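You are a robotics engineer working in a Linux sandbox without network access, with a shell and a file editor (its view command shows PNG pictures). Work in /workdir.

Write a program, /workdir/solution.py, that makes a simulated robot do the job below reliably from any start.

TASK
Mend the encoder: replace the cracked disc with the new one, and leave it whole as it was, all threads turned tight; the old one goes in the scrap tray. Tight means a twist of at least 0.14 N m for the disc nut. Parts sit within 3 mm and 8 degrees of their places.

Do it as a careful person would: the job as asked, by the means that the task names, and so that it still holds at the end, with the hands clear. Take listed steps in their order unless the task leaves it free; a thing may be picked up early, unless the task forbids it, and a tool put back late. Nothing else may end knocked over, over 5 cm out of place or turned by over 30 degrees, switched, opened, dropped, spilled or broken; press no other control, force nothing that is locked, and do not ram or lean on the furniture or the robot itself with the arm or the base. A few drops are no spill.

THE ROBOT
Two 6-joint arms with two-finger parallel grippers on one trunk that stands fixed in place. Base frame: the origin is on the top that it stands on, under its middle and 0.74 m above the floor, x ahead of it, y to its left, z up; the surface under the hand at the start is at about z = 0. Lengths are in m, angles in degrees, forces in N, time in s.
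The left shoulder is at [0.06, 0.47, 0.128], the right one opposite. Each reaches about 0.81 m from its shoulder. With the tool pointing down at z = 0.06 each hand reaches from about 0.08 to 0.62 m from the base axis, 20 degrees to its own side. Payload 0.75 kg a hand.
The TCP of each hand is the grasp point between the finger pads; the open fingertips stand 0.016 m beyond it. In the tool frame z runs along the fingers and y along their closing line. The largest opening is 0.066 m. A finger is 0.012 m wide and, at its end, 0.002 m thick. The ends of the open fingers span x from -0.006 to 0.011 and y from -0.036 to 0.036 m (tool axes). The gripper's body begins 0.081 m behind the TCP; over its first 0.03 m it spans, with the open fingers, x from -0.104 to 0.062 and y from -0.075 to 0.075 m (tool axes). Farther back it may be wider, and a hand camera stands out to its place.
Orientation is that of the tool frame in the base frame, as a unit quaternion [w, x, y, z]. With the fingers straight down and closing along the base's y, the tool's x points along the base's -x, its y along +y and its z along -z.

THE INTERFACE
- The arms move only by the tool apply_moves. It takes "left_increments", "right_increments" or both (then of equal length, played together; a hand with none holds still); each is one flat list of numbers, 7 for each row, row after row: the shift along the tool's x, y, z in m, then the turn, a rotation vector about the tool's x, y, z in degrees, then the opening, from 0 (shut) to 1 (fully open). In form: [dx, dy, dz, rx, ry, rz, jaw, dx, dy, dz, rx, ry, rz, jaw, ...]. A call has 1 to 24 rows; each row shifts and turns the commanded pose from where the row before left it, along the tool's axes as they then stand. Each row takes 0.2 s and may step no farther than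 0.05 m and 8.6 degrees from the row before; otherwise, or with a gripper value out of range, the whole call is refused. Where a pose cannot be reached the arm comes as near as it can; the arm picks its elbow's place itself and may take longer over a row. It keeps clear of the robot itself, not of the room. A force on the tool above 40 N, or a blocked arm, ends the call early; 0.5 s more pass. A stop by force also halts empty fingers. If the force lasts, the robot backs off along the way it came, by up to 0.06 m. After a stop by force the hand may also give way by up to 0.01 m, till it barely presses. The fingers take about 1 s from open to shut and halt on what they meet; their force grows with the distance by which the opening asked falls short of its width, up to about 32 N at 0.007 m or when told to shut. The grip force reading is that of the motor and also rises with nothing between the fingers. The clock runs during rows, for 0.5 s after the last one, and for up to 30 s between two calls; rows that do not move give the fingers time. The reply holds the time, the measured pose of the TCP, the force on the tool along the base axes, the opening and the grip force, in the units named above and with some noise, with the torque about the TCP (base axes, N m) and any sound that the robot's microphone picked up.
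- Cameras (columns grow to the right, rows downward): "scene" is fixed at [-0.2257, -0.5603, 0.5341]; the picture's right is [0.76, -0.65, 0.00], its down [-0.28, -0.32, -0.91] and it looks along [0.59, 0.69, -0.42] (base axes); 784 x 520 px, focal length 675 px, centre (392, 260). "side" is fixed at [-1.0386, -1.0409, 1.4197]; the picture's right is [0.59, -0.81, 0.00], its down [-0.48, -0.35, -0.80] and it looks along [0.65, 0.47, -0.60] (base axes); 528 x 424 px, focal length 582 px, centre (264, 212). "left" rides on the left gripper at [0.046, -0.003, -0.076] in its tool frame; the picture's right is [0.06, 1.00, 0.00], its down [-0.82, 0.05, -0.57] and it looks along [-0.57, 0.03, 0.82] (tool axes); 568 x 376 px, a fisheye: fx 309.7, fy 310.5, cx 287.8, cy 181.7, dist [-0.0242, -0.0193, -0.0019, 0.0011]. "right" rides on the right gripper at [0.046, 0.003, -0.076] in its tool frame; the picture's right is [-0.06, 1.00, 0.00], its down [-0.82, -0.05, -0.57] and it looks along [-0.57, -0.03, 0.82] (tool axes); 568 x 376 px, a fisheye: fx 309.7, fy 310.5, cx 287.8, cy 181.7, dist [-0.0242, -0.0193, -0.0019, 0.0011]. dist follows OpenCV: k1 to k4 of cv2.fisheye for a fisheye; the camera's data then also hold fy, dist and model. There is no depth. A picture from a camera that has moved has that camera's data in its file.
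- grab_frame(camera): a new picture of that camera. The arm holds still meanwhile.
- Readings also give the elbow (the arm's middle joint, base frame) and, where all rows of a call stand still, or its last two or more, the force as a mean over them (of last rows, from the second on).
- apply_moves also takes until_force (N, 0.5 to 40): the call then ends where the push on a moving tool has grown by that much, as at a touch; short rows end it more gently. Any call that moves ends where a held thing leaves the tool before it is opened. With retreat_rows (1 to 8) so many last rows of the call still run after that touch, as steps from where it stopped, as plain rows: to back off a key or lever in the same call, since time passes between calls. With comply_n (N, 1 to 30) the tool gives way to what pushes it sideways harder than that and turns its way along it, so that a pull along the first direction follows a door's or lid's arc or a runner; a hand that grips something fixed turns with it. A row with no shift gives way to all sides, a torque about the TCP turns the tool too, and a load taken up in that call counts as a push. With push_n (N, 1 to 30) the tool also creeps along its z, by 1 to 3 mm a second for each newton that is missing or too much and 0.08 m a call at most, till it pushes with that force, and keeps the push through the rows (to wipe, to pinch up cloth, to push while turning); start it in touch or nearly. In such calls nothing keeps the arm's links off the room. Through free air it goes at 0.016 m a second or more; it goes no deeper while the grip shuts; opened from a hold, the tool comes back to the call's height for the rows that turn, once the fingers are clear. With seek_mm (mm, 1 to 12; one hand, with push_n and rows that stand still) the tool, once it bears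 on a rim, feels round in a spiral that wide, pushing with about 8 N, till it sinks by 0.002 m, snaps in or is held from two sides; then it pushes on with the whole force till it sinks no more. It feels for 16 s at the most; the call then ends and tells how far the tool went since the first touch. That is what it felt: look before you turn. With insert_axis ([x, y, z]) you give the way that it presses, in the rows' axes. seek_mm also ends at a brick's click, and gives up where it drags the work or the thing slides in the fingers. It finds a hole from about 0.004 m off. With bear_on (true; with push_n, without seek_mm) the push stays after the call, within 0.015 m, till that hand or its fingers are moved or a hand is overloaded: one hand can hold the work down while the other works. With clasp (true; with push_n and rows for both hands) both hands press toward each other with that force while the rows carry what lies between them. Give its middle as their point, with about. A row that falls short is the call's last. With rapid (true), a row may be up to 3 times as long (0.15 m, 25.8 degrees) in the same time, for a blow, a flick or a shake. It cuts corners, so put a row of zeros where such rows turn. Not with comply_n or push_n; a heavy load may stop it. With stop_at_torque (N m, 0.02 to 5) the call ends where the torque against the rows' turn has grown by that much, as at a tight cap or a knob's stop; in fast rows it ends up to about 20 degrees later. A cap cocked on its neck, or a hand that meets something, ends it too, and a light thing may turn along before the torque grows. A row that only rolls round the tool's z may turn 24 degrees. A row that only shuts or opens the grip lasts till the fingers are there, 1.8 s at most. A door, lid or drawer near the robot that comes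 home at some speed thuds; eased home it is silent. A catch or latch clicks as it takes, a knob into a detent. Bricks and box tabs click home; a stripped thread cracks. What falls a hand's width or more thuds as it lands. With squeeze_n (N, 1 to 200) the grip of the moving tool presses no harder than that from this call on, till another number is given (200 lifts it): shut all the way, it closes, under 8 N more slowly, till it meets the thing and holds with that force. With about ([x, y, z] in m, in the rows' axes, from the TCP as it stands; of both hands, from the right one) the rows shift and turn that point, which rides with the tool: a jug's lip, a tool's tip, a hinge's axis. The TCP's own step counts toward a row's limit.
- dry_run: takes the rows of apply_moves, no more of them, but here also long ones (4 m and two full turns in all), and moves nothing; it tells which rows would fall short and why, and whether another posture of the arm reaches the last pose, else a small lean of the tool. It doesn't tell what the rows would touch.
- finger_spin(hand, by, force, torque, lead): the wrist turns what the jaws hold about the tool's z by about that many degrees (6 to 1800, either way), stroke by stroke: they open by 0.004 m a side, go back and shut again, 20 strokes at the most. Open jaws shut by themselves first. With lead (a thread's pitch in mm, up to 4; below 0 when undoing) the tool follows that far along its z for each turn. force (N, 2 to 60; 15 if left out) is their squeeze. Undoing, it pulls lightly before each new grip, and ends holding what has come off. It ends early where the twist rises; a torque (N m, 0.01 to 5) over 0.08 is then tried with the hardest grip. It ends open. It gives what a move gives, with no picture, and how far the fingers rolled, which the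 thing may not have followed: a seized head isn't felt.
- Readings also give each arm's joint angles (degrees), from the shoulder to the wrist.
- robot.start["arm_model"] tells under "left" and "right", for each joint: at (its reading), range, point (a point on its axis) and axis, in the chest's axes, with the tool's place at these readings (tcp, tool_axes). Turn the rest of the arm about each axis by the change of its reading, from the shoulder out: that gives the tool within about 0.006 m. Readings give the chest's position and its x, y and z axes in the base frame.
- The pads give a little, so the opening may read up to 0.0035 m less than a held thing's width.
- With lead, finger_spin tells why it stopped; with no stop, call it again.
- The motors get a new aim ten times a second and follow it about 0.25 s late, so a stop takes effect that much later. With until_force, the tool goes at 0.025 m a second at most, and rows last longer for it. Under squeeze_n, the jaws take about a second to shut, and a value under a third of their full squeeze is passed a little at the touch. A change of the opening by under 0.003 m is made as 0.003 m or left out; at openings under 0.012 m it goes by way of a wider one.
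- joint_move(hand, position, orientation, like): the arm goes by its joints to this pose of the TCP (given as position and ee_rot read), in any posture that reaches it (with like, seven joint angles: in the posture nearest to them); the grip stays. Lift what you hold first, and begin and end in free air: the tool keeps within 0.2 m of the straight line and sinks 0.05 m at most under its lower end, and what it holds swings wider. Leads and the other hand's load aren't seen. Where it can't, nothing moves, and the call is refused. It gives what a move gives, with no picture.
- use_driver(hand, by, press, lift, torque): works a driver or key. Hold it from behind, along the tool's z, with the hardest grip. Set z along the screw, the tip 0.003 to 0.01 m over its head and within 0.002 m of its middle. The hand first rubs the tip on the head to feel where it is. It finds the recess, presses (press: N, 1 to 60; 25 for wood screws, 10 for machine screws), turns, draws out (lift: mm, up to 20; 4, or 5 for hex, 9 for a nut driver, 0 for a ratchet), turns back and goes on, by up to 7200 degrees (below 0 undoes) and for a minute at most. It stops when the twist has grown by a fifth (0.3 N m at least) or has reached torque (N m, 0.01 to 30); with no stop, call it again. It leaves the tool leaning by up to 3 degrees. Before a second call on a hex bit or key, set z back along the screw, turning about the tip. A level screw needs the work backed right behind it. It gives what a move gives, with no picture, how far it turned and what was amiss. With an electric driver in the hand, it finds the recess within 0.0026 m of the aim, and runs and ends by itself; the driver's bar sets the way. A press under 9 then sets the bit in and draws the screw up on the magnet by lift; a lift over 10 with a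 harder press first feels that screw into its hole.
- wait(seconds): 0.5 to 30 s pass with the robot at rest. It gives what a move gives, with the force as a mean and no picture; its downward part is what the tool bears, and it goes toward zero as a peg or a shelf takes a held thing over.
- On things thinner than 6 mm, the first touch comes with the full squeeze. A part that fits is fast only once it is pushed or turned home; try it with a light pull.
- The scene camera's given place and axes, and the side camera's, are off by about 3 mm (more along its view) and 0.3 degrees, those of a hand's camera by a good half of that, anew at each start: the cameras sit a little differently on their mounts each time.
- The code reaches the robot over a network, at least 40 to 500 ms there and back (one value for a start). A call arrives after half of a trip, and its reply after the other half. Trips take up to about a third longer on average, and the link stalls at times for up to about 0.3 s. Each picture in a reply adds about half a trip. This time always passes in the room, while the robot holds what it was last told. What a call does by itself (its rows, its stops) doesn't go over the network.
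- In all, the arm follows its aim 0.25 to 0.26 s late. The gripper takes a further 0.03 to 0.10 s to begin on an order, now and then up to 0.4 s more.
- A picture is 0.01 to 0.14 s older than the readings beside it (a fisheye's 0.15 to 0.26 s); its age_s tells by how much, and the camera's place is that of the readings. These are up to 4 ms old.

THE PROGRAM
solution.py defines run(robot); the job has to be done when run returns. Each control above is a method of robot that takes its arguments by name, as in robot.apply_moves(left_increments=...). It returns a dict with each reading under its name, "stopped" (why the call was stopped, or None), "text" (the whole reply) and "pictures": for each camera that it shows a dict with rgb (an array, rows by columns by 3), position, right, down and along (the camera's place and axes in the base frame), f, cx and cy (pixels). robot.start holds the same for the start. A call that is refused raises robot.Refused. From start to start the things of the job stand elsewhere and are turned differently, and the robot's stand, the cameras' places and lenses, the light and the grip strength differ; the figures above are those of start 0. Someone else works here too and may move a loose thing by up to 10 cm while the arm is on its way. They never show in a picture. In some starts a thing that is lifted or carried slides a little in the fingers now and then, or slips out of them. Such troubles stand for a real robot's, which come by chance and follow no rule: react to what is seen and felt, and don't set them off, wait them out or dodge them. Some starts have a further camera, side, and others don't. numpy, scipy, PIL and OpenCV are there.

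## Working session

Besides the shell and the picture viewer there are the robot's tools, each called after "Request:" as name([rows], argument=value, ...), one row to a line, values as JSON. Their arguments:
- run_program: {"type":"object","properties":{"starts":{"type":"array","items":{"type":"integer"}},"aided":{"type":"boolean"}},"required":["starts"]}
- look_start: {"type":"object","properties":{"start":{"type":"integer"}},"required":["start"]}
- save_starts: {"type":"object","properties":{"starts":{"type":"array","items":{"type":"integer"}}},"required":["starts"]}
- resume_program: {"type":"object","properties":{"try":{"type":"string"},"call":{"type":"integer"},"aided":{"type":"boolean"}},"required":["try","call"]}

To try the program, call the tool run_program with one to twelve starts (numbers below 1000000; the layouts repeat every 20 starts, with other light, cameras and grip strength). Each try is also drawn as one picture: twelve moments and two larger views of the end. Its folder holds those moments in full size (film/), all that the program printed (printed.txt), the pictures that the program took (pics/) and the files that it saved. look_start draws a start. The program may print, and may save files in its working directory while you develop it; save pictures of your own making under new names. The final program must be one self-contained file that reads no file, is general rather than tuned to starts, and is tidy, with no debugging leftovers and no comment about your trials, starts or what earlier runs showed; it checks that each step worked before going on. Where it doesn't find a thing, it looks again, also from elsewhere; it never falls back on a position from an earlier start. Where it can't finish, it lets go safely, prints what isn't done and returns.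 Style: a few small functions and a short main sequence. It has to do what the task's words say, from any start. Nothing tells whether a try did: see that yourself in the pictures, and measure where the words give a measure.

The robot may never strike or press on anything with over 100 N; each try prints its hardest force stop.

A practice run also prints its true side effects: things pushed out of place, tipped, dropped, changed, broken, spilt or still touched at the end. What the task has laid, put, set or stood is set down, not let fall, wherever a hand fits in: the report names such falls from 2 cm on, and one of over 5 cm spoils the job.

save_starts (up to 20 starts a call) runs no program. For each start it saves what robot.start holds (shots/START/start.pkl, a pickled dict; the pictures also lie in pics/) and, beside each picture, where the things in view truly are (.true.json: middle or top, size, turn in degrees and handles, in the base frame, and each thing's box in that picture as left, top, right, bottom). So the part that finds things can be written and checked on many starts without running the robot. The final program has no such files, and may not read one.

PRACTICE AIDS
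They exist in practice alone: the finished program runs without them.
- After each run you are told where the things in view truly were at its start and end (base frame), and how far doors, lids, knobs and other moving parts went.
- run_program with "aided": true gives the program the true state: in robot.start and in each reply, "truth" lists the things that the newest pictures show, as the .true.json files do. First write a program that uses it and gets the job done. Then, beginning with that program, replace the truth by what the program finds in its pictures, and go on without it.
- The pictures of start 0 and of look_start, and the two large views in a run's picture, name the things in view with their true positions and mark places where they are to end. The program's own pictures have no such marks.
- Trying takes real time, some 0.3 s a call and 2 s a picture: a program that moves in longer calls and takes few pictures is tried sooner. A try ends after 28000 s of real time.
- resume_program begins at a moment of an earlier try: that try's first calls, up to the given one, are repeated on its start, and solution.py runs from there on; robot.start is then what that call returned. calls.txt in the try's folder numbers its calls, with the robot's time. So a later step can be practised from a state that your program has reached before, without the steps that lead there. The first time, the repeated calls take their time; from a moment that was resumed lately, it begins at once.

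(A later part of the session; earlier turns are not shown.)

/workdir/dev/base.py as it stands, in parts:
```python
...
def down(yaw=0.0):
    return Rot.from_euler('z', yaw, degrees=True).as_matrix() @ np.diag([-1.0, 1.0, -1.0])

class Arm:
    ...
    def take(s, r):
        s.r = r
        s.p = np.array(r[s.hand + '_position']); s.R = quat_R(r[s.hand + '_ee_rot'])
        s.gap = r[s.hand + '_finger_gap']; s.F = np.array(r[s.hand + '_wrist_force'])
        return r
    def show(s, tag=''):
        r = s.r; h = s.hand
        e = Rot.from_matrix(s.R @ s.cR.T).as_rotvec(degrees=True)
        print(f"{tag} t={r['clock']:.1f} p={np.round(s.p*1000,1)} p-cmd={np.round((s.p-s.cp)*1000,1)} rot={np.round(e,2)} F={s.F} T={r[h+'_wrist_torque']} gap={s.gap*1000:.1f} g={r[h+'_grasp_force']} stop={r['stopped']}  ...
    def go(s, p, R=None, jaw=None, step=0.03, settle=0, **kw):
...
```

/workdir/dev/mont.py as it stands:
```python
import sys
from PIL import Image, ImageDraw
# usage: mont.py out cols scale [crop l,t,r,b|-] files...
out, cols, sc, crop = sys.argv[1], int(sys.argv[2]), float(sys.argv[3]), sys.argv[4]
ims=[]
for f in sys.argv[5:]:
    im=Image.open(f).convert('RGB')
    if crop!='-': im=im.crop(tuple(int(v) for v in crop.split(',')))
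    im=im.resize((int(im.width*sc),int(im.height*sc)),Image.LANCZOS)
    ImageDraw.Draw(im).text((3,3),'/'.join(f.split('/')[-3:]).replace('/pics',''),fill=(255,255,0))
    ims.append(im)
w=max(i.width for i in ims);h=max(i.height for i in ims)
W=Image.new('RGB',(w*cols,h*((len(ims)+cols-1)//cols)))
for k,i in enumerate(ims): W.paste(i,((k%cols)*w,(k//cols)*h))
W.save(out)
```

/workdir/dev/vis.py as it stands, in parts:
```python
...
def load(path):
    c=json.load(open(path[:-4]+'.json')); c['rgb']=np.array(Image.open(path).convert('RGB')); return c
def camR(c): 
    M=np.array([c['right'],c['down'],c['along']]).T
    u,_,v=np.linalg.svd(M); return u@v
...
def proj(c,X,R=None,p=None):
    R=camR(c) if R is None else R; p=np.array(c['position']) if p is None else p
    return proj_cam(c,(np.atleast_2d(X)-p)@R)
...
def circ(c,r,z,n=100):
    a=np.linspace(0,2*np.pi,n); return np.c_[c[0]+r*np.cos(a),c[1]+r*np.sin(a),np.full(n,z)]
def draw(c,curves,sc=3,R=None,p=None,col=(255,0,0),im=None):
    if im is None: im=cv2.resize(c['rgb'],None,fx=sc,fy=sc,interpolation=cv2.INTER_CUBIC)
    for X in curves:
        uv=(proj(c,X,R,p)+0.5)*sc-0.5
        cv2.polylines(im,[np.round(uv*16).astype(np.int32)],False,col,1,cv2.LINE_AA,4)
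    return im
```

Request:
run_program(starts=[0], aided=true)

```text
start 0: the program ran to its end; ended at 67 s after 49 calls; force stops 0; side effects: none; picture: runs/004_start0/film.png
truly, at the start (base frame, m): new disc middle [0.305, -0.232, 0.011], turned -68.0 degrees; encoder cover middle [0.275, -0.07, 0.123], turned -90.0 degrees; scrap top [0.285, 0.16, 0.004], turned -90.0 degrees; spares tray middle [0.305, -0.232, 0.01], turned -68.0 degrees; scrap tray middle [0.285, 0.16, 0.01], turned -90.0 degrees; leaflet middle [0.575, -0.102, 0.133], turned -97.0 degrees
truly, at the end (base frame, m): new disc middle [0.305, -0.232, 0.011], turned -68.0 degrees; encoder cover middle [0.275, -0.07, 0.123], turned -90.0 degrees; scrap top [0.285, 0.16, 0.004], turned -90.0 degrees; spares tray middle [0.305, -0.232, 0.01], turned -68.0 degrees; scrap tray middle [0.285, 0.16, 0.01], turned -90.0 degrees; leaflet middle [0.575, -0.102, 0.133], turned -97.0 degrees
1  1.2 -8.4] [2.3 4.3 1.8]
j4 -2.5 q [61.74 20.39 65.21 -0.13 93.3  61.91] qm-qr [-0.1 -0.   0.   0.1 -0.   0. ] qm-qc [ 0.01  1.06 -0.06 -0.17  0.37  0.23] dp [ 0.7  0.2 -8.3] [ 1.9  2.4 -0.6]
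j4 0 q [61.76 20.34 65.36 -0.13 94.89 61.93] qm-qr [-0.   0.  -0.   0.1 -0.   0. ] qm-qc [ 0.03  1.01  0.09 -0.17 -0.54  0.24] dp [ 1.8  2.6 -8.5] [4.2 8.3 1.4]
j4 0.5 q [61.83 20.37 65.27 -0.26 95.92 61.99] qm-qr [-0.1  0.1 -0.1  0.   0.1 -0. ] qm-qc [ 0.11  1.04  0.   -0.3  -0.01  0.31] dp [ 0.9  1.3 -8.2] [ 1.   2.1 -0.7]
j4 1.0 q [61.83 20.35 65.28 -0.26 96.18 61.98] qm-qr [-0.1  0.  -0.1  0.   0.1 -0. ] qm-qc [ 0.1   1.02  0.02 -0.3  -0.25  0.3 ] dp [ 1.4  2.  -8.1] [ 1.6  3.3 -0.4]
j4 1.5 q [61.84 20.25 65.48 -0.32 96.44 61.99] qm-qr [-0.1 -0.   0.1 -0.  -0.2 -0. ] qm-qc [ 0.12  0.92  0.22 -0.36 -0.49  0.31] dp [ 1.5  2.  -8.4] [1.8 4.3 0.3]
j4 2.0 q [61.77 20.25 65.35 -0.14 97.44 61.94] qm-qr [-0.  -0.   0.   0.1 -0.2 -0.1] qm-qc [ 0.04  0.92  0.08 -0.19  0.01  0.25] dp [ 0.8  0.8 -7.6] [-2.1 -3.4 -4.4]
j5 2.5 q [ 6.176e+01  2.027e+01  6.520e+01 -7.000e-02  9.578e+01  6.400e+01] qm-qr [-0.  -0.   0.   0.   0.1 -0. ] qm-qc [ 0.03  0.94 -0.06 -0.11  0.35 -0.18] dp [ 0.3  0.3 -7.1] [-0.8 -1.3 -1. ]
j5 0 q [ 6.175e+01  2.032e+01  6.507e+01 -9.000e-02  9.586e+01  6.204e+01] qm-qr [-0.   0.1 -0.1  0.   0.2 -0.1] qm-qc [ 0.03  0.98 -0.19 -0.14  0.43  0.36] dp [ 0.5  0.4 -6.8] [-2.9 -4.  -3.1]
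j5 -2.5 q [ 6.175e+01  2.026e+01  6.512e+01 -7.000e-02  9.577e+01  5.940e+01] qm-qr [0.  0.1 0.  0.  0.1 0. ] qm-qc [ 0.02  0.93 -0.14 -0.11  0.34  0.22] dp [ 0.5  0.5 -6.6] [-2.8 -4.5 -3.6]
j5 0 q [ 6.175e+01  2.020e+01  6.515e+01 -9.000e-02  9.565e+01  6.146e+01] qm-qr [ 0.   0.   0.   0.  -0.1 -0. ] qm-qc [ 0.02  0.87 -0.12 -0.13  0.22 -0.22] dp [ 0.7  0.7 -6.3] [-1.  -0.8 -1.1]
j5 0.5 q [ 6.176e+01  2.016e+01  6.517e+01 -8.000e-02  9.541e+01  6.182e+01] qm-qr [ 0.1 -0.   0.1  0.   0.   0. ] qm-qc [ 0.04  0.83 -0.1  -0.12 -0.02 -0.36] dp [ 0.9  1.4 -6.1] [1.5 3.9 1.3]
j5 1.0 q [6.172e+01 2.021e+01 6.510e+01 3.000e-02 9.549e+01 6.270e+01] qm-qr [ 0.   0.  -0.   0.  -0.   0.1] qm-qc [-0.01  0.88 -0.16 -0.02  0.06  0.02] dp [ 0.9  1.4 -6.1] [0.6 2.2 1. ]
j5 1.5 q [61.77 20.32 64.88 -0.34 95.8  63.07] qm-qr [-0.   0.1 -0.1 -0.   0.1 -0. ] qm-qc [ 0.05  0.98 -0.39 -0.38  0.37 -0.11] dp [ 1.5  0.8 -5.8] [-1.  -2.9 -2.8]
j5 2.0 q [61.79 20.16 65.27 -0.38 95.15 63.43] qm-qr [-0.  -0.   0.1 -0.1 -0.  -0.1] qm-qc [ 0.06  0.83  0.01 -0.42 -0.28 -0.25] dp [ 1.9  1.5 -6.6] [4.6 7.3 3.5]
```

```bash
cd /workdir; ls runs/004_start0; python3 -c "
import pickle,numpy as np,glob
np.set_printoptions(suppress=True,precision=2,linewidth=200)
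L=pickle.load(open(glob.glob('runs/004_start0/**/log.pkl',recursive=True)[0],'rb'))
q0=L[0][3]
for t,qr,qm,qc,p,cp,F in L[:34]: print(f'{t:8s}',qm-q0,qm-qc,((p-cp)*1000).round(1),F)
"
```

```text
calls.txt
film
film.png
log.pkl
pics
printed.txt
solution.py
base     [ 0.02 -0.02 -0.38 -0.22  0.81  0.23] [ 0.02 -0.02 -0.38 -0.22  0.81  0.23] [-0.3 -1.8  2.2] [-5.1 -8.5 -3.2]
j0 2.5   [ 2.67 -0.04 -0.26 -0.36 -0.    0.34] [ 0.17 -0.04 -0.26 -0.36 -0.    0.34] [0.3 0.7 1.7] [0.1 0.9 1.5]
j0 0     [ 0.16 -0.05 -0.19 -0.26  0.24  0.02] [ 0.16 -0.05 -0.19 -0.26  0.24  0.02] [-0.5 -0.1  1.4] [-1.3 -1.2  0.5]
j0 -2.5  [-2.29 -0.1  -0.12 -0.3   0.05  0.09] [ 0.21 -0.1  -0.12 -0.3   0.05  0.09] [-0.5  0.4  1.4] [-1.9 -1.2 -0.5]
j0 0     [ 0.04  0.01 -0.23 -0.31  0.31  0.24] [ 0.04  0.01 -0.23 -0.31  0.31  0.24] [ 0.5 -0.7  1.1] [-2.2 -3.5 -1.9]
j0 0.5   [ 0.35 -0.05 -0.15 -0.26  0.2   0.21] [-0.15 -0.05 -0.15 -0.26  0.2   0.21] [ 1.7 -1.3  1.2] [-1.6 -3.6 -1.2]
j0 1.0   [ 1.    0.05 -0.32 -0.41  0.32  0.16] [ 0.    0.05 -0.32 -0.41  0.32  0.16] [ 1.2 -0.7  1.3] [-1.1 -2.9 -1.4]
j0 1.5   [ 1.48  0.09 -0.3  -0.36  0.16  0.3 ] [-0.02  0.09 -0.3  -0.36  0.16  0.3 ] [ 1.4 -0.2  0.9] [1.2 3.2 3.5]
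j0 2.0   [ 2.01  0.04 -0.19 -0.46  0.05  0.24] [ 0.01  0.04 -0.19 -0.46  0.05  0.24] [ 1.6 -0.3  0.7] [1.6 2.  2.8]
j1 2.5   [ 0.27  2.16 -0.21 -0.31  0.09  0.13] [ 0.27 -0.34 -0.21 -0.31  0.09  0.13] [-1.   0.4  3.8] [-1.4 -3.1  0.4]
j1 0     [ 0.23  1.86 -0.11 -0.46  0.09  0.2 ] [ 0.23  1.86 -0.11 -0.46  0.09  0.2 ] [  1.1   2.6 -14.2] [ 3.1  5.2 -0.3]
j1 -2.5  [ 0.21 -0.75 -0.1  -0.4   0.39  0.17] [ 0.21  1.75 -0.1  -0.4   0.39  0.17] [  0.8   2.  -13.2] [ 2.3  2.  -1.2]
j1 0     [ 0.18 -0.29 -0.18 -0.34 -0.11  0.15] [ 0.18 -0.29 -0.18 -0.34 -0.11  0.15] [0.  0.5 3.2] [-2.1 -3.8 -1.4]
j1 0.5   [ 0.17 -0.06 -0.13 -0.35 -0.12  0.14] [ 0.17 -0.56 -0.13 -0.35 -0.12  0.14] [-0.2  0.   5.2] [ 0.3 -0.2  2.7]
j1 1.0   [ 0.22  0.57 -0.12 -0.42 -0.16  0.18] [ 0.22 -0.43 -0.12 -0.42 -0.16  0.18] [-0.1  0.3  4. ] [-0.8 -2.8  0.1]
j1 1.5   [ 0.22  1.04 -0.09 -0.43 -0.14  0.18] [ 0.22 -0.46 -0.09 -0.43 -0.14  0.18] [-0.2  0.2  4.1] [0.9 2.  3.9]
j1 2.0   [ 0.15  1.5   0.04 -0.29 -0.27  0.13] [ 0.15 -0.5   0.04 -0.29 -0.27  0.13] [-0.1  0.2  3.7] [-1.1 -1.4  0. ]
j2 2.5   [ 0.19  1.6   2.   -0.4  -0.18  0.16] [ 0.19  1.6  -0.5  -0.4  -0.18  0.16] [  2.    3.8 -10. ] [4.5 8.9 2.1]
j2 0     [ 0.18  1.51  0.13 -0.31  0.14  0.16] [ 0.18  1.51  0.13 -0.31  0.14  0.16] [  0.3   1.4 -12.7] [-0.2 -1.5 -4. ]
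j2 -2.5  [ 0.17  1.59 -2.54 -0.35  0.37  0.13] [ 0.17  1.59 -0.04 -0.35  0.37  0.13] [  0.6   1.5 -12.7] [-1.5 -2.1 -4.4]
j2 0     [ 0.11  1.54 -0.47 -0.18  0.    0.09] [ 0.11  1.54 -0.47 -0.18  0.    0.09] [ 1.6  3.4 -9.8] [3.4 5.3 1. ]
j2 0.5   [ 0.04  1.42  0.09 -0.19 -0.17  0.14] [ 0.04  1.42 -0.41 -0.19 -0.17  0.14] [ 2.2  3.3 -9.1] [4.5 9.7 2.9]
j2 1.0   [ 0.06  1.37  0.7  -0.21 -0.23  0.16] [ 0.06  1.37 -0.3  -0.21 -0.23  0.16] [ 1.9  3.2 -9.3] [5.  9.7 3.1]
j2 1.5   [ 0.02  1.28  1.41 -0.12 -0.28  0.12] [ 0.02  1.28 -0.09 -0.12 -0.28  0.12] [ 1.7  2.5 -9.6] [4.3 8.7 3.3]
j2 2.0   [-0.02  1.36  1.42 -0.13 -0.12  0.08] [-0.02  1.36 -0.58 -0.13 -0.12  0.08] [ 2.5  3.3 -7.8] [3.8 8.2 3.4]
j3 2.5   [-0.02  1.38 -0.02  2.27  0.24  0.18] [-0.02  1.38 -0.02 -0.23  0.24  0.18] [  1.4   0.7 -10.9] [ 2.5  3.9 -0.1]
j3 0     [ 0.02  1.27  0.08 -0.19 -0.02  0.12] [ 0.02  1.27  0.08 -0.19 -0.02  0.12] [  1.3   1.3 -10.5] [-0.2  1.  -2.7]
j3 -2.5  [ 0.02  1.27 -0.04 -2.61  0.23  0.14] [ 0.02  1.27 -0.04 -0.11  0.23  0.14] [ 0.8  1.  -9.9] [1.8 3.8 0.6]
j3 0     [ 0.03  1.19  0.07 -0.29  0.01  0.24] [ 0.03  1.19  0.07 -0.29  0.01  0.24] [ 1.4  1.  -9.8] [4.  5.5 0.6]
j3 0.5   [ 0.02  1.2  -0.01  0.12  0.04  0.26] [ 0.02  1.2  -0.01 -0.38  0.04  0.26] [ 1.8  1.  -9.5] [1.4 2.  0.1]
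j3 1.0   [ 0.05  1.12  0.12  0.53 -0.05  0.21] [ 0.05  1.12  0.12 -0.47 -0.05  0.21] [ 1.8  0.8 -9.5] [ 1.   2.  -0.6]
j3 1.5   [ 0.04  1.14  0.02  0.95 -0.    0.24] [ 0.04  1.14  0.02 -0.55 -0.    0.24] [ 2.2  0.7 -9.2] [ 1.2  2.5 -0.6]
j3 2.0   [0.06 1.1  0.03 1.56 0.09 0.31] [ 0.06  1.1   0.03 -0.44  0.09  0.31] [ 1.5  0.6 -8.9] [ 0.1  0.3 -1.3]
j4 2.5   [ 0.07  1.11 -0.08 -0.25  2.34  0.16] [ 0.07  1.11 -0.08 -0.25 -0.16  0.16] [ 1.4  2.1 -8.3] [ 1.1  3.7 -0.4]
```

```bash
cd /workdir/dev; cat >> base.py <<'EOF'
    def reach(s, p, R=None, tol=0.001, n=4, **kw):
        p = np.array(p, float); R = s.tR if R is None else R; s.tR = R
        s.go(p, R, settle=1, **kw)
        for _ in range(n):
            e = p - s.p
            if np.linalg.norm(e) < tol: break
            s.go(s.cp + e * 0.9, R @ s.R.T @ s.cR, settle=1)
    def snap(s, tag=''):
        s.take(s.robot.wait(seconds=0.5))
        r = s.robot.grab_frame(camera=s.hand)
        c = r['pictures'][s.hand]
        LOG.append(dict(tag=tag, cam=c, p=s.p, R=s.R, q=s.r[s.hand + '_joint angles'], gap=s.gap, truth=r.get('truth'), hand=s.hand))
        pickle.dump(LOG, open('log.pkl', 'wb'))
        return r
LOG = []
def tr(r, name):
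    for t in r.get('truth') or []:
        if t['name'] == name: return t
EOF
cat > e3.py <<'EOF'
def run(robot):
    a = Arm(robot, 'right')
    a.go([0.25, -0.07, 0.28], down(), settle=1); a.snap('v')
    a.go([0.20, -0.07, 0.22], down(), settle=1); a.snap('v')
    a.go([0.25, -0.13, 0.22], down(60), settle=1); a.snap('v')
    a.go([0.275, -0.02, 0.22], down(-60), settle=1); a.snap('v')
    a.reach([0.277, -0.069, 0.19], down()); a.show('above'); a.snap('v')
    a.reach([0.277, -0.069, 0.13], step=0.015); a.show('down'); a.snap('at cover')
    a.go(a.cp, jaw=0, squeeze_n=20); a.show('shut'); a.snap('shut')
    for k in range(6):
        a.go(a.cp+[0,0,0.006], step=0.002); a.show('up'); print(a.r['text'].split('chest axes')[1][50:])
    r=a.snap('lifted'); print(r['truth']); robot.grab_frame(camera='scene')
EOF
cat base.py kin.py e3.py > ../solution.py
```

```text
(no output)
```

Request:
run_program(starts=[0], aided=true)

```text
start 0: the program ran to its end; ended at 40 s after 37 calls; force stops 0; side effects: en cover is still touched; picture: runs/005_start0/film.png
truly, at the start (base frame, m): new disc middle [0.305, -0.232, 0.011], turned -68.0 degrees; encoder cover middle [0.275, -0.07, 0.123], turned -90.0 degrees; scrap top [0.285, 0.16, 0.004], turned -90.0 degrees; spares tray middle [0.305, -0.232, 0.01], turned -68.0 degrees; scrap tray middle [0.285, 0.16, 0.01], turned -90.0 degrees; leaflet middle [0.575, -0.102, 0.133], turned -97.0 degrees
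truly, at the end (base frame, m): new disc middle [0.305, -0.232, 0.011], turned -68.0 degrees; encoder cover middle [0.274, -0.071, 0.148], turned -89.0 degrees; cracked disc middle [0.275, -0.07, 0.12], turned -90.0 degrees; scrap top [0.285, 0.16, 0.004], turned -90.0 degrees; spares tray middle [0.305, -0.232, 0.01], turned -68.0 degrees; scrap tray middle [0.285, 0.16, 0.01], turned -90.0 degrees; leaflet middle [0.575, -0.102, 0.133], turned -97.0 degrees
above t=19.3 p=[277.  -69.2 190.4] p-cmd=[  3.4  -0.3 -11.6] rot=[-1.37  0.68  1.95] F=[5.  9.4 2.5] T=[-0.11, 0.06, 0.04] gap=65.9 g=0.0 stop=None pics=[]
down t=26.2 p=[277.7 -66.9 131.1] p-cmd=[ 2.9 -2.2  1.5] rot=[-0.24 -0.59  2.06] F=[0.9 3.7 3.4] T=[-0.15, 0.01, 0.02] gap=65.9 g=0.1 stop=None pics=[]
shut t=28.8 p=[276.9 -66.8 130.6] p-cmd=[ 2.1 -2.1  1. ] rot=[-0.12 -0.25  1.83] F=[1.7 1.2 4. ] T=[-0.21, -0.02, -0.06] gap=53.8 g=18.4 stop=None pics=[]
up t=31.3 p=[276.6 -67.2 131.8] p-cmd=[ 1.8 -2.5 -3.8] rot=[-0.23 -0.13  1.83] F=[-1.7 -3.5 -3.5] T=[0.16, -0.14, 0.04] gap=53.8 g=18.4 stop=None pics=[]
0]]
heard: pop
up t=32.7 p=[276.4 -67.9 135.7] p-cmd=[ 1.6 -3.2 -5.9] rot=[-0.57  0.1   1.83] F=[-1.7 -3.2 -2.9] T=[0.16, -0.14, -0.02] gap=53.8 g=17.7 stop=None pics=[]
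0]]
up t=34.1 p=[276.3 -67.9 140.5] p-cmd=[ 1.5 -3.2 -7.1] rot=[-0.8   0.22  1.84] F=[-2.2 -4.1 -3.6] T=[0.12, -0.12, -0.03] gap=53.8 g=18.5 stop=None pics=[]
0]]
up t=35.5 p=[276.4 -67.7 145.3] p-cmd=[ 1.6 -3.  -8.3] rot=[-0.91  0.22  1.84] F=[-1.4 -4.  -3.1] T=[0.11, -0.09, -0.03] gap=53.8 g=18.1 stop=None pics=[]
0]]
up t=36.8 p=[276.1 -68.6 148.7] p-cmd=[  1.3  -3.9 -10.9] rot=[-1.25  0.46  1.84] F=[-1.2 -3.3 -3.9] T=[0.13, -0.1, 0.0] gap=53.8 g=18.2 stop=None pics=[]
0]]
up t=38.2 p=[276.5 -67.9 154.5] p-cmd=[  1.7  -3.2 -11.1] rot=[-1.25  0.46  1.84] F=[-1.5 -3.6 -3.8] T=[0.15, -0.08, -0.01] gap=53.8 g=18.1 stop=None pics=[]
0]]
[{'name': 'new disc', 'centre': [0.305, -0.232, 0.011], 'size': [0.042, 0.042, 0.014], 'yaw': -68.0, 'tilt': 0, 'foot_top_z': [0.004, 0.018]}, {'name': 'encoder cover', 'centre': [0.274, -0.071, 0.148], 'size': [0.055, 0.055, 0.046], 'yaw': -89.0, 'tilt': 1, 'foot_top_z': [0.124, 0.172]}, {'name': 'scrap', 'top': [0.285, 0.16, 0.004], 'size': [0.119, 0.099], 'yaw': -90.0}, {'name': 'spares tray', 'centre': [0.305, -0.232, 0.01], 'size': [0.125, 0.105, 0.02], 'yaw': -68.0, 'tilt': 0, 'foot_top_z': [0.0, 0.02]}, {'name': 'scrap tray', 'centre': [0.285, 0.16, 0.01], 'size': [0.125, 0.105, 0.02], 'yaw': -90.0, 'tilt': 0, 'foot_top_z': [0.0, 0.02]}, {'name': 'leaflet', 'centre': [0.575, -0.102, 0.133], 'size': [0.42, 0.193, 0.265], 'yaw': -97.0, 'tilt': 0, 'foot_top_z': [0.0, 0.265]}]
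```

```bash
cd /workdir; python3 -c "
import pickle,numpy as np
from scipy.spatial.transform import Rotation as Rot
np.set_printoptions(suppress=True,precision=2,linewidth=200)
L=pickle.load(open('runs/005_start0/log.pkl','rb'))
for l in L: print(l['tag'],l['p']*1000,Rot.from_matrix(l['R']@np.diag([-1,1,-1.])).as_rotvec(degrees=True),l['q'])
"; cat runs/005_start0/calls.txt | head -30 | tr '\n' ';'; python3 dev/mont.py /tmp/a.png 3 0.95 - $(ls runs/005_start0/pics/*_right.png | tail -8)
```

```text
v [250.  -70.8 281.8] [-0.11 -0.46  0.  ] [64.7, 19.4, 0.0, 53.1, -0.3, 107.5, 64.5]
v [201.  -68.1 209.7] [-1.6   0.11  0.  ] [70.9, 14.1, 0.0, 74.9, -0.4, 92.5, 70.9]
v [ 251.3 -126.   213.1] [-0.96  0.84 60.  ] [61.1, 7.4, 0.0, 83.5, -0.4, 90.3, 1.1]
v [275.8 -22.7 222.1] [  0.24  -0.24 -57.9 ] [64.4, 30.4, 0.0, 47.1, -0.2, 102.3, 122.2]
v [276.9 -69.3 190.7] [0.23 0.23 0.  ] [61.4, 19.3, 0.0, 71.0, 0.3, 89.6, 61.4]
at cover [277.6 -67.  130.9] [ 0.11 -0.23  0.  ] [61.7, 20.9, 0.0, 80.0, -0.1, 78.9, 61.7]
shut [276.9 -66.9 130.6] [ 0.23  0.   -0.23] [61.7, 20.9, 0.0, 80.0, 0.1, 78.9, 61.8]
lifted [276.5 -67.8 155. ] [-0.8   0.69 -0.23] [61.6, 20.8, 0.0, 75.4, 0.2, 84.9, 61.8]
1 1.8 s apply_moves;2 2.8 s wait;3 2.9 s grab_frame;4 4.3 s apply_moves;5 5.4 s wait;6 5.5 s grab_frame;7 7.9 s apply_moves;8 8.9 s wait;9 9.0 s grab_frame;10 12.8 s apply_moves;11 13.9 s wait;12 14.0 s grab_frame;13 16.4 s apply_moves;14 17.4 s apply_moves;15 18.3 s apply_moves;16 19.3 s apply_moves;17 20.4 s wait;18 20.4 s grab_frame;19 22.3 s apply_moves;20 23.3 s apply_moves;21 24.3 s apply_moves;22 25.3 s apply_moves;23 26.2 s apply_moves;24 27.3 s wait;25 27.4 s grab_frame;26 28.8 s apply_moves;27 29.9 s wait;28 29.9 s grab_frame;29 31.3 s apply_moves;30 32.7 s apply_moves;
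```

View /tmp/a.png

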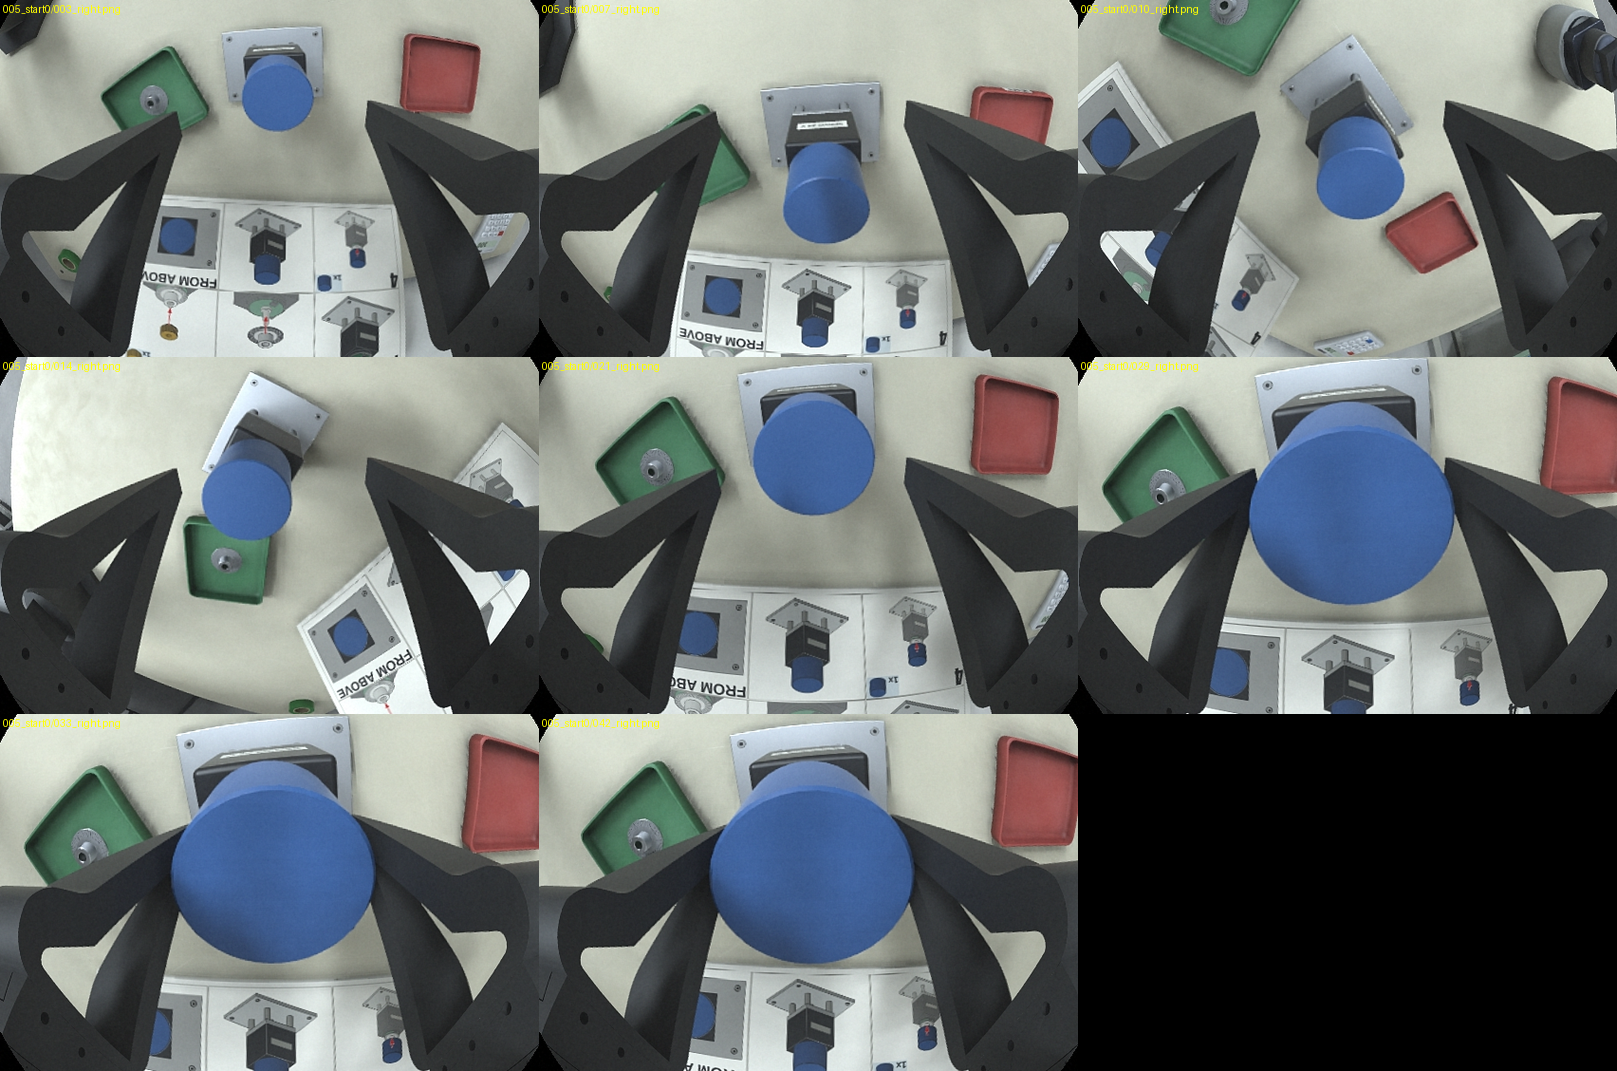

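```bash
cd /workdir/dev; tail -4 ../runs/005_start0/calls.txt; cat > e4.py <<'EOF'
def run(robot):
    print(robot.start.keys())
    a = Arm(robot, 'right'); a.jaw=0; a.tR=down()
    a.go(a.cp+[0,0,0.05], settle=1); a.show('up'); r=a.snap('held'); robot.grab_frame(camera='scene')
    a.go([0.16,-0.17,0.2]); 
    a.reach([0.16,-0.17,0.06], down()); a.show('low'); r=a.snap('low'); print(tr(r,'encoder cover'))
    a.go(a.cp-[0,0,0.045], step=0.005, until_force=6); a.show('touch'); print(a.r['text'].split('chest axes')[1][50:]); r=a.snap('touch'); print(tr(r,'encoder cover'))
    a.cp=a.p.copy()
    a.go(a.cp, jaw=1); a.show('open')
    a.go(a.cp+[0,0,0.1]);  r=a.snap('left'); print(tr(r,'encoder cover'))
    a.go([0.16,-0.17,0.22])
    a.go([0.22, -0.07, 0.21], down(), settle=1); r=a.snap('v'); print(r['truth'])
    a.reach([0.276, -0.069, 0.19], down()); a.snap('v')
    a.reach([0.276, -0.069, 0.165], down()); a.snap('v')
    a.go([0.25, -0.07, 0.17], down(), settle=1); a.snap('v'); robot.grab_frame(camera='scene')
    a.go([0.26, -0.07, 0.18], Rot.from_euler('y',-30,degrees=True).as_matrix()@down(), settle=1); a.snap('v')
EOF
cat base.py kin.py e4.py > ../solution.py
```

```text
34 38.2 s apply_moves
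35 39.3 s wait
36 39.3 s grab_frame
37 39.4 s grab_frame
```

Request:
resume_program(try="005_start0", call=35, aided=true)

```text
start 0: the program ran to its end; ended at 77 s after 42 calls; force stops 0; side effects: none; picture: runs/006_start0/film.png
truly, at the start (base frame, m): new disc middle [0.305, -0.232, 0.011], turned -68.0 degrees; encoder cover middle [0.275, -0.07, 0.123], turned -90.0 degrees; scrap top [0.285, 0.16, 0.004], turned -90.0 degrees; spares tray middle [0.305, -0.232, 0.01], turned -68.0 degrees; scrap tray middle [0.285, 0.16, 0.01], turned -90.0 degrees; leaflet middle [0.575, -0.102, 0.133], turned -97.0 degrees
truly, at the end (base frame, m): new disc middle [0.305, -0.232, 0.011], turned -68.0 degrees; disc nut middle [0.275, -0.07, 0.134], turned -90.0 degrees; encoder cover middle [0.158, -0.176, 0.023], turned -90.0 degrees; cracked disc middle [0.275, -0.07, 0.12], turned -90.0 degrees; scrap top [0.285, 0.16, 0.004], turned -90.0 degrees; spares tray middle [0.305, -0.232, 0.01], turned -68.0 degrees; scrap tray middle [0.285, 0.16, 0.01], turned -90.0 degrees; leaflet middle [0.575, -0.102, 0.133], turned -97.0 degrees
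xes', 'truth', 'pictures', 'arm_model'])
up t=40.4 p=[277.  -67.5 202.2] p-cmd=[ 0.8  0.4 -2.9] rot=[-0.34  0.12  0.  ] F=[-1.1 -0.8 -4.5] T=[0.15, -0.09, 0.02] gap=53.8 g=17.9 stop=None pics=[]
low t=47.2 p=[ 159.8 -170.    59.1] p-cmd=[ 3.7  5.6 11. ] rot=[ 1.6  -1.04  0.22] F=[-1.   1.7  2.2] T=[-0.15, 0.0, 0.02] gap=53.8 g=17.9 stop=None pics=[]
{'name': 'encoder cover', 'centre': [0.157, -0.174, 0.051], 'size': [0.055, 0.055, 0.046], 'yaw': -91.0, 'tilt': 1, 'foot_top_z': [0.027, 0.074]}
touch t=50.6 p=[ 159.4 -170.6   30.1] p-cmd=[ 3.3  5.  27. ] rot=[ 1.49 -0.81 -0.01] F=[ 0.7  0.1 -0.9] T=[0.29, -0.09, -0.01] gap=53.8 g=17.3 stop=stopped in row 8 (right hand): the force on the tool changed by as much as was asked; the commanded pose now lies on the row's line, as far along as the tool got pics=[]
0]]
stopped in row 8 (right hand): the force on the tool changed by as much as was asked; the commanded pose now lies on the row's line, as far along as the tool got
{'name': 'encoder cover', 'centre': [0.158, -0.175, 0.023], 'size': [0.055, 0.055, 0.046], 'yaw': -90.0, 'tilt': 1, 'foot_top_z': [0.0, 0.047]}
open t=52.8 p=[ 159. -173.   30.] p-cmd=[-0.2 -2.  -0.2] rot=[ 0.68 -0.69  0.11] F=[-0.2 -0.2 -0.7] T=[-0.03, -0.01, 0.05] gap=65.5 g=0.1 stop=None pics=[]
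{'name': 'encoder cover', 'centre': [0.158, -0.176, 0.023], 'size': [0.055, 0.055, 0.046], 'yaw': -90.0, 'tilt': 0, 'foot_top_z': [0.0, 0.046]}
[{'name': 'new disc', 'centre': [0.305, -0.232, 0.011], 'size': [0.042, 0.042, 0.014], 'yaw': -68.0, 'tilt': 0, 'foot_top_z': [0.004, 0.018]}, {'name': 'disc nut', 'centre': [0.275, -0.07, 0.134], 'size': [0.022, 0.022, 0.014], 'yaw': -90.0, 'tilt': 0, 'foot_top_z': [0.127, 0.141]}, {'name': 'encoder cover', 'centre': [0.158, -0.176, 0.023], 'size': [0.055, 0.055, 0.046], 'yaw': -90.0, 'tilt': 0, 'foot_top_z': [0.0, 0.046]}, {'name': 'cracked disc', 'centre': [0.275, -0.07, 0.12], 'size': [0.042, 0.042, 0.014], 'yaw': -90.0, 'tilt': 0, 'foot_top_z': [0.113, 0.127]}, {'name': 'scrap', 'top': [0.285, 0.16, 0.004], 'size': [0.119, 0.099], 'yaw': -90.0}, {'name': 'spares tray', 'centre': [0.305, -0.232, 0.01], 'size': [0.125, 0.105, 0.02], 'yaw': -68.0, 'tilt': 0, 'foot_top_z': [0.0, 0.02]}, {'name': 'scrap tray', 'centre': [0.285, 0.16, 0.01], 'size': [0.125, 0.105, 0.02], 'yaw': -90.0, 'tilt': 0, 'foot_top_z': [0.0, 0.02]}, {'name': 'leaflet', 'centre': [0.575, -0.102, 0.133], 'size': [0.42, 0.193, 0.265], 'yaw': -97.0, 'tilt': 0, 'foot_top_z': [0.0, 0.265]}]
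```

```bash
cd /workdir; ls runs/006_start0/pics/*.png | tr '\n' ' '; python3 dev/mont.py /tmp/a.png 3 2.2 170,0,410,230 $(ls runs/006_start0/pics/*_right.png | tail -6)
```

```text
runs/006_start0/pics/046_right.png runs/006_start0/pics/047_scene.png runs/006_start0/pics/054_right.png runs/006_start0/pics/057_right.png runs/006_start0/pics/062_right.png runs/006_start0/pics/067_right.png runs/006_start0/pics/075_right.png runs/006_start0/pics/083_right.png runs/006_start0/pics/087_right.png runs/006_start0/pics/088_scene.png runs/006_start0/pics/091_right.png 
```

View /tmp/a.png

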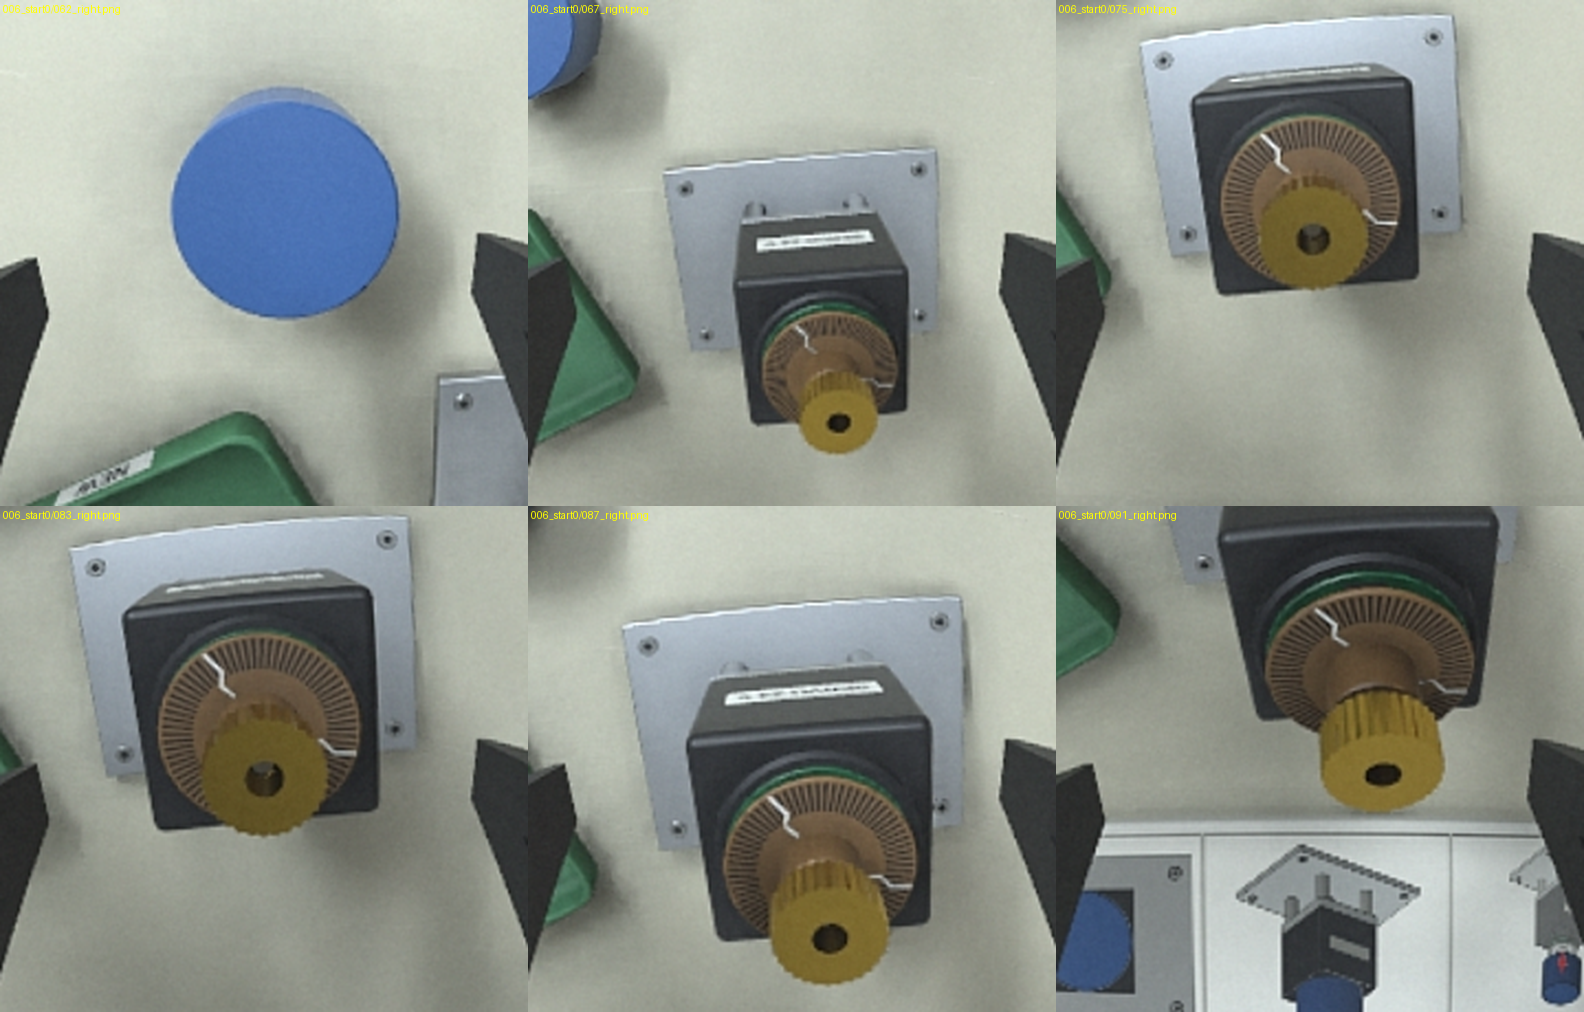

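```bash
cd /workdir/dev; cat > ba0.py <<'EOF'
from vis import *
np.set_printoptions(suppress=True,precision=2,linewidth=200)
D='../runs/006_start0/pics/'
obs={'067':[(241.4,85.5),(347.7,76.8),(250.9,151.8),(347.7,143.2),(311.4,191.8)],
'075':[(218.2,27.3),(341.4,16.4),(229.5,106.4),(344.5,96.8),(286.8,108.6)],
'083':[(212.7,27.7),(345.9,15),(225.9,112.7),(349.1,101.4),(290,123.6)],
'087':[(224.1,63.6),(356.8,52.3),(238.2,146.8),(357.7,135.9),(306.8,196.4)]}
C={k:load(D+k+'_right.png') for k in obs}
def refine(c,uv):
    g=cv2.GaussianBlur(c['rgb'].astype(np.float32).mean(2),(0,0),1.2)
    u,v=np.round(uv).astype(int); w=g[v-2:v+3,u-2:u+3]; j,i=np.unravel_index(w.argmin(),w.shape); u+=i-2; v+=j-2
    du=0.5*(g[v,u-1]-g[v,u+1])/(g[v,u-1]-2*g[v,u]+g[v,u+1]); dv=0.5*(g[v-1,u]-g[v+1,u])/(g[v-1,u]-2*g[v,u]+g[v+1,u])
    return u+du,v+dv
for k in obs: obs[k]=np.array([refine(C[k],uv) for uv in obs[k][:4]]+[obs[k][4]])
def res(x):
    a,b=x[:2]; z=0.006; o=[]
    P=np.array([[-a,-b,z],[-a,b,z],[a,-b,z],[a,b,z],[0,0,.141]])+[.275,-.07,0]
    for i,k in enumerate(obs):
        d=x[2+6*i:8+6*i]; R=Rot.from_rotvec(d[3:]).as_matrix()@camR(C[k]); p=np.array(C[k]['position'])+d[:3]
        o.append((proj(C[k],P,R,p)-obs[k]).ravel())
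    return np.concatenate(o)
r=least_squares(res,np.r_[.04,.05,np.zeros(24)]); print(r.x[:2]*1000, r.fun.std())
ims=[]
for i,k in enumerate(obs):
    d=r.x[2+6*i:8+6*i]; print(k,d[:3]*1000,np.degrees(d[3:]))
    R=Rot.from_rotvec(d[3:]).as_matrix()@camR(C[k]); p=np.array(C[k]['position'])+d[:3]
    def rect(a,b,z):
        t=np.linspace(-1,1,20); o=np.ones(20)
        return np.c_[np.r_[t,o,-t,-o]*a+.275,np.r_[-o,t,o,-t]*b-.07,np.full(80,z)]
    cs=[rect(.045,.055,.006),rect(.028,.028,.1),circ((.275,-.07),.021,.1145),circ((.275,-.07),.011,.141),circ((.275,-.07),.011,.127)]
    ims.append(draw(C[k],cs,4,R,p)[:880,4*190:4*390])
Image.fromarray(np.hstack(ims[2:])).save('/tmp/a.png')
EOF
python3 ba0.py
```

```text
[36.31 51.53] 0.049480609133918205
067 [ 1.69 -4.9   5.05] [ 1.08  3.78 -1.18]
075 [ 2.4  -4.83  5.22] [ 1.53  3.5  -1.17]
083 [ 2.85 -4.27  4.95] [ 1.48  3.62 -1.5 ]
087 [ 2.27 -3.65  4.96] [ 1.24  3.52 -1.69]
```

View /tmp/a.png

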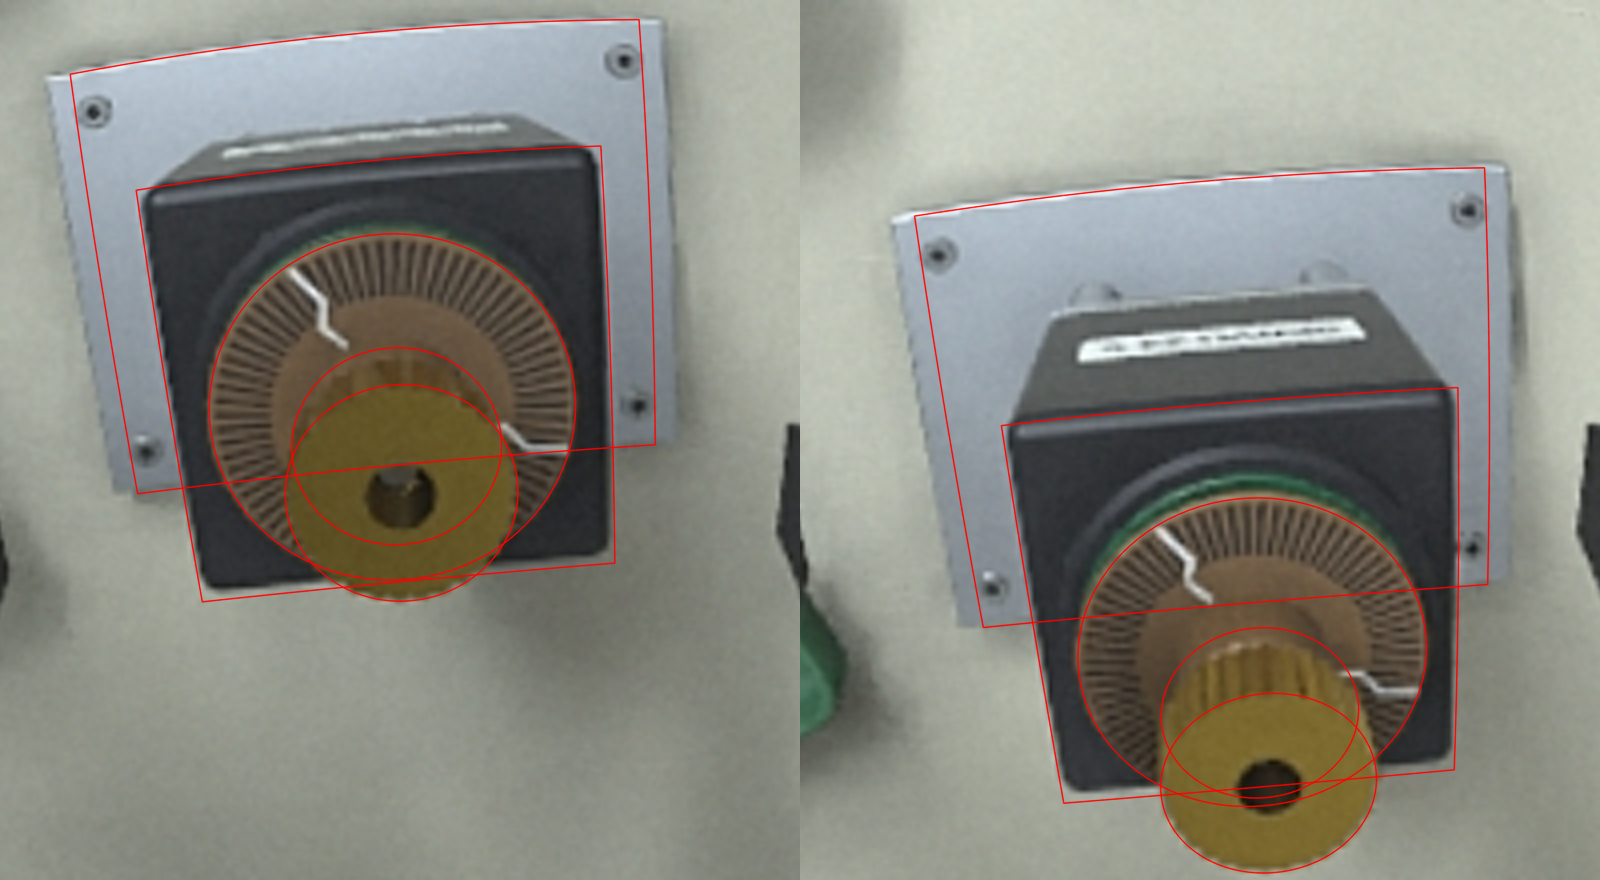

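```bash
cd /workdir/dev; cat > tips0.py <<'EOF'
from vis import *
import pickle
np.set_printoptions(suppress=True,precision=2,linewidth=200)
ims=[]
for s in range(20):
    d=pickle.load(open(f'../shots/{s}/start.pkl','rb'))
    for h in ('right','left'):
        c=d['pictures'][h]; m=d['arm_model'][h]; R=np.array(m['tool_axes']).T; p=np.array(d[h+'_position'])
        pc=R.T@(c['position']-p); Rc=R.T@camR(c)
        if s<6: print(s,h,pc*1000,Rot.from_matrix(Rc).as_rotvec(degrees=True),c['f'],c['cx'],c['cy'],c['dist'],c['rgb'].shape,d[h+'_finger_gap'])
        if s<6 and h=='right':
            cs=[np.array([[.006,y,-.01],[.006,y,.016],[-.006,y,.016],[-.006,y,-.01]]) for y in (-.033,.033)]
            c2=dict(c); c2['rgb']=(255*(c['rgb']/255.)**0.6).astype(np.uint8)
            im=draw(c2,cs,4,Rc,pc)
            ims.append(np.hstack([im[360:760,4*150:4*215],im[360:760,4*365:4*430]]))
Image.fromarray(np.vstack([np.hstack(ims[:3]),np.hstack(ims[3:])])).save('/tmp/a.png')
EOF
python3 tips0.py
```

```text
0 right [ 46.22   2.82 -75.37] [-26.94 -28.59  90.3 ] 309.7 287.8 181.7 [-0.02 -0.02 -0.    0.  ] (376, 568, 3) 0.0659
0 left [ 47.44  -2.67 -76.56] [-28.16 -26.52  83.72] 309.7 287.8 181.7 [-0.02 -0.02 -0.    0.  ] (376, 568, 3) 0.0659
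1 right [ 46.28   3.07 -75.58] [-26.86 -28.61  90.18] 309.7 287.8 181.7 [-0.02 -0.02 -0.    0.  ] (376, 568, 3) 0.066
1 left [ 47.8   -2.53 -76.22] [-28.06 -26.53  83.61] 309.7 287.8 181.7 [-0.02 -0.02 -0.    0.  ] (376, 568, 3) 0.066
2 right [ 46.61   2.76 -75.61] [-26.99 -28.55  90.18] 309.7 287.8 181.7 [-0.02 -0.02 -0.    0.  ] (376, 568, 3) 0.066
2 left [ 46.26  -3.36 -76.09] [-28.18 -26.48  83.59] 309.7 287.8 181.7 [-0.02 -0.02 -0.    0.  ] (376, 568, 3) 0.066
3 right [ 46.67   2.69 -75.44] [-26.73 -28.48  90.18] 309.7 287.8 181.7 [-0.02 -0.02 -0.    0.  ] (376, 568, 3) 0.066
3 left [ 46.24  -3.29 -76.51] [-27.95 -26.4   83.62] 309.7 287.8 181.7 [-0.02 -0.02 -0.    0.  ] (376, 568, 3) 0.066
4 right [ 46.18   2.84 -75.32] [-26.87 -28.44  90.23] 309.7 287.8 181.7 [-0.02 -0.02 -0.    0.  ] (376, 568, 3) 0.0659
4 left [ 46.25  -1.9  -76.21] [-28.08 -26.38  83.66] 309.7 287.8 181.7 [-0.02 -0.02 -0.    0.  ] (376, 568, 3) 0.0659
5 right [ 46.96   2.52 -75.34] [-26.76 -28.39  90.22] 309.7 287.8 181.7 [-0.02 -0.02 -0.    0.  ] (376, 568, 3) 0.066
5 left [ 46.    -3.48 -76.11] [-27.99 -26.3   83.63] 309.7 287.8 181.7 [-0.02 -0.02 -0.    0.  ] (376, 568, 3) 0.066
```

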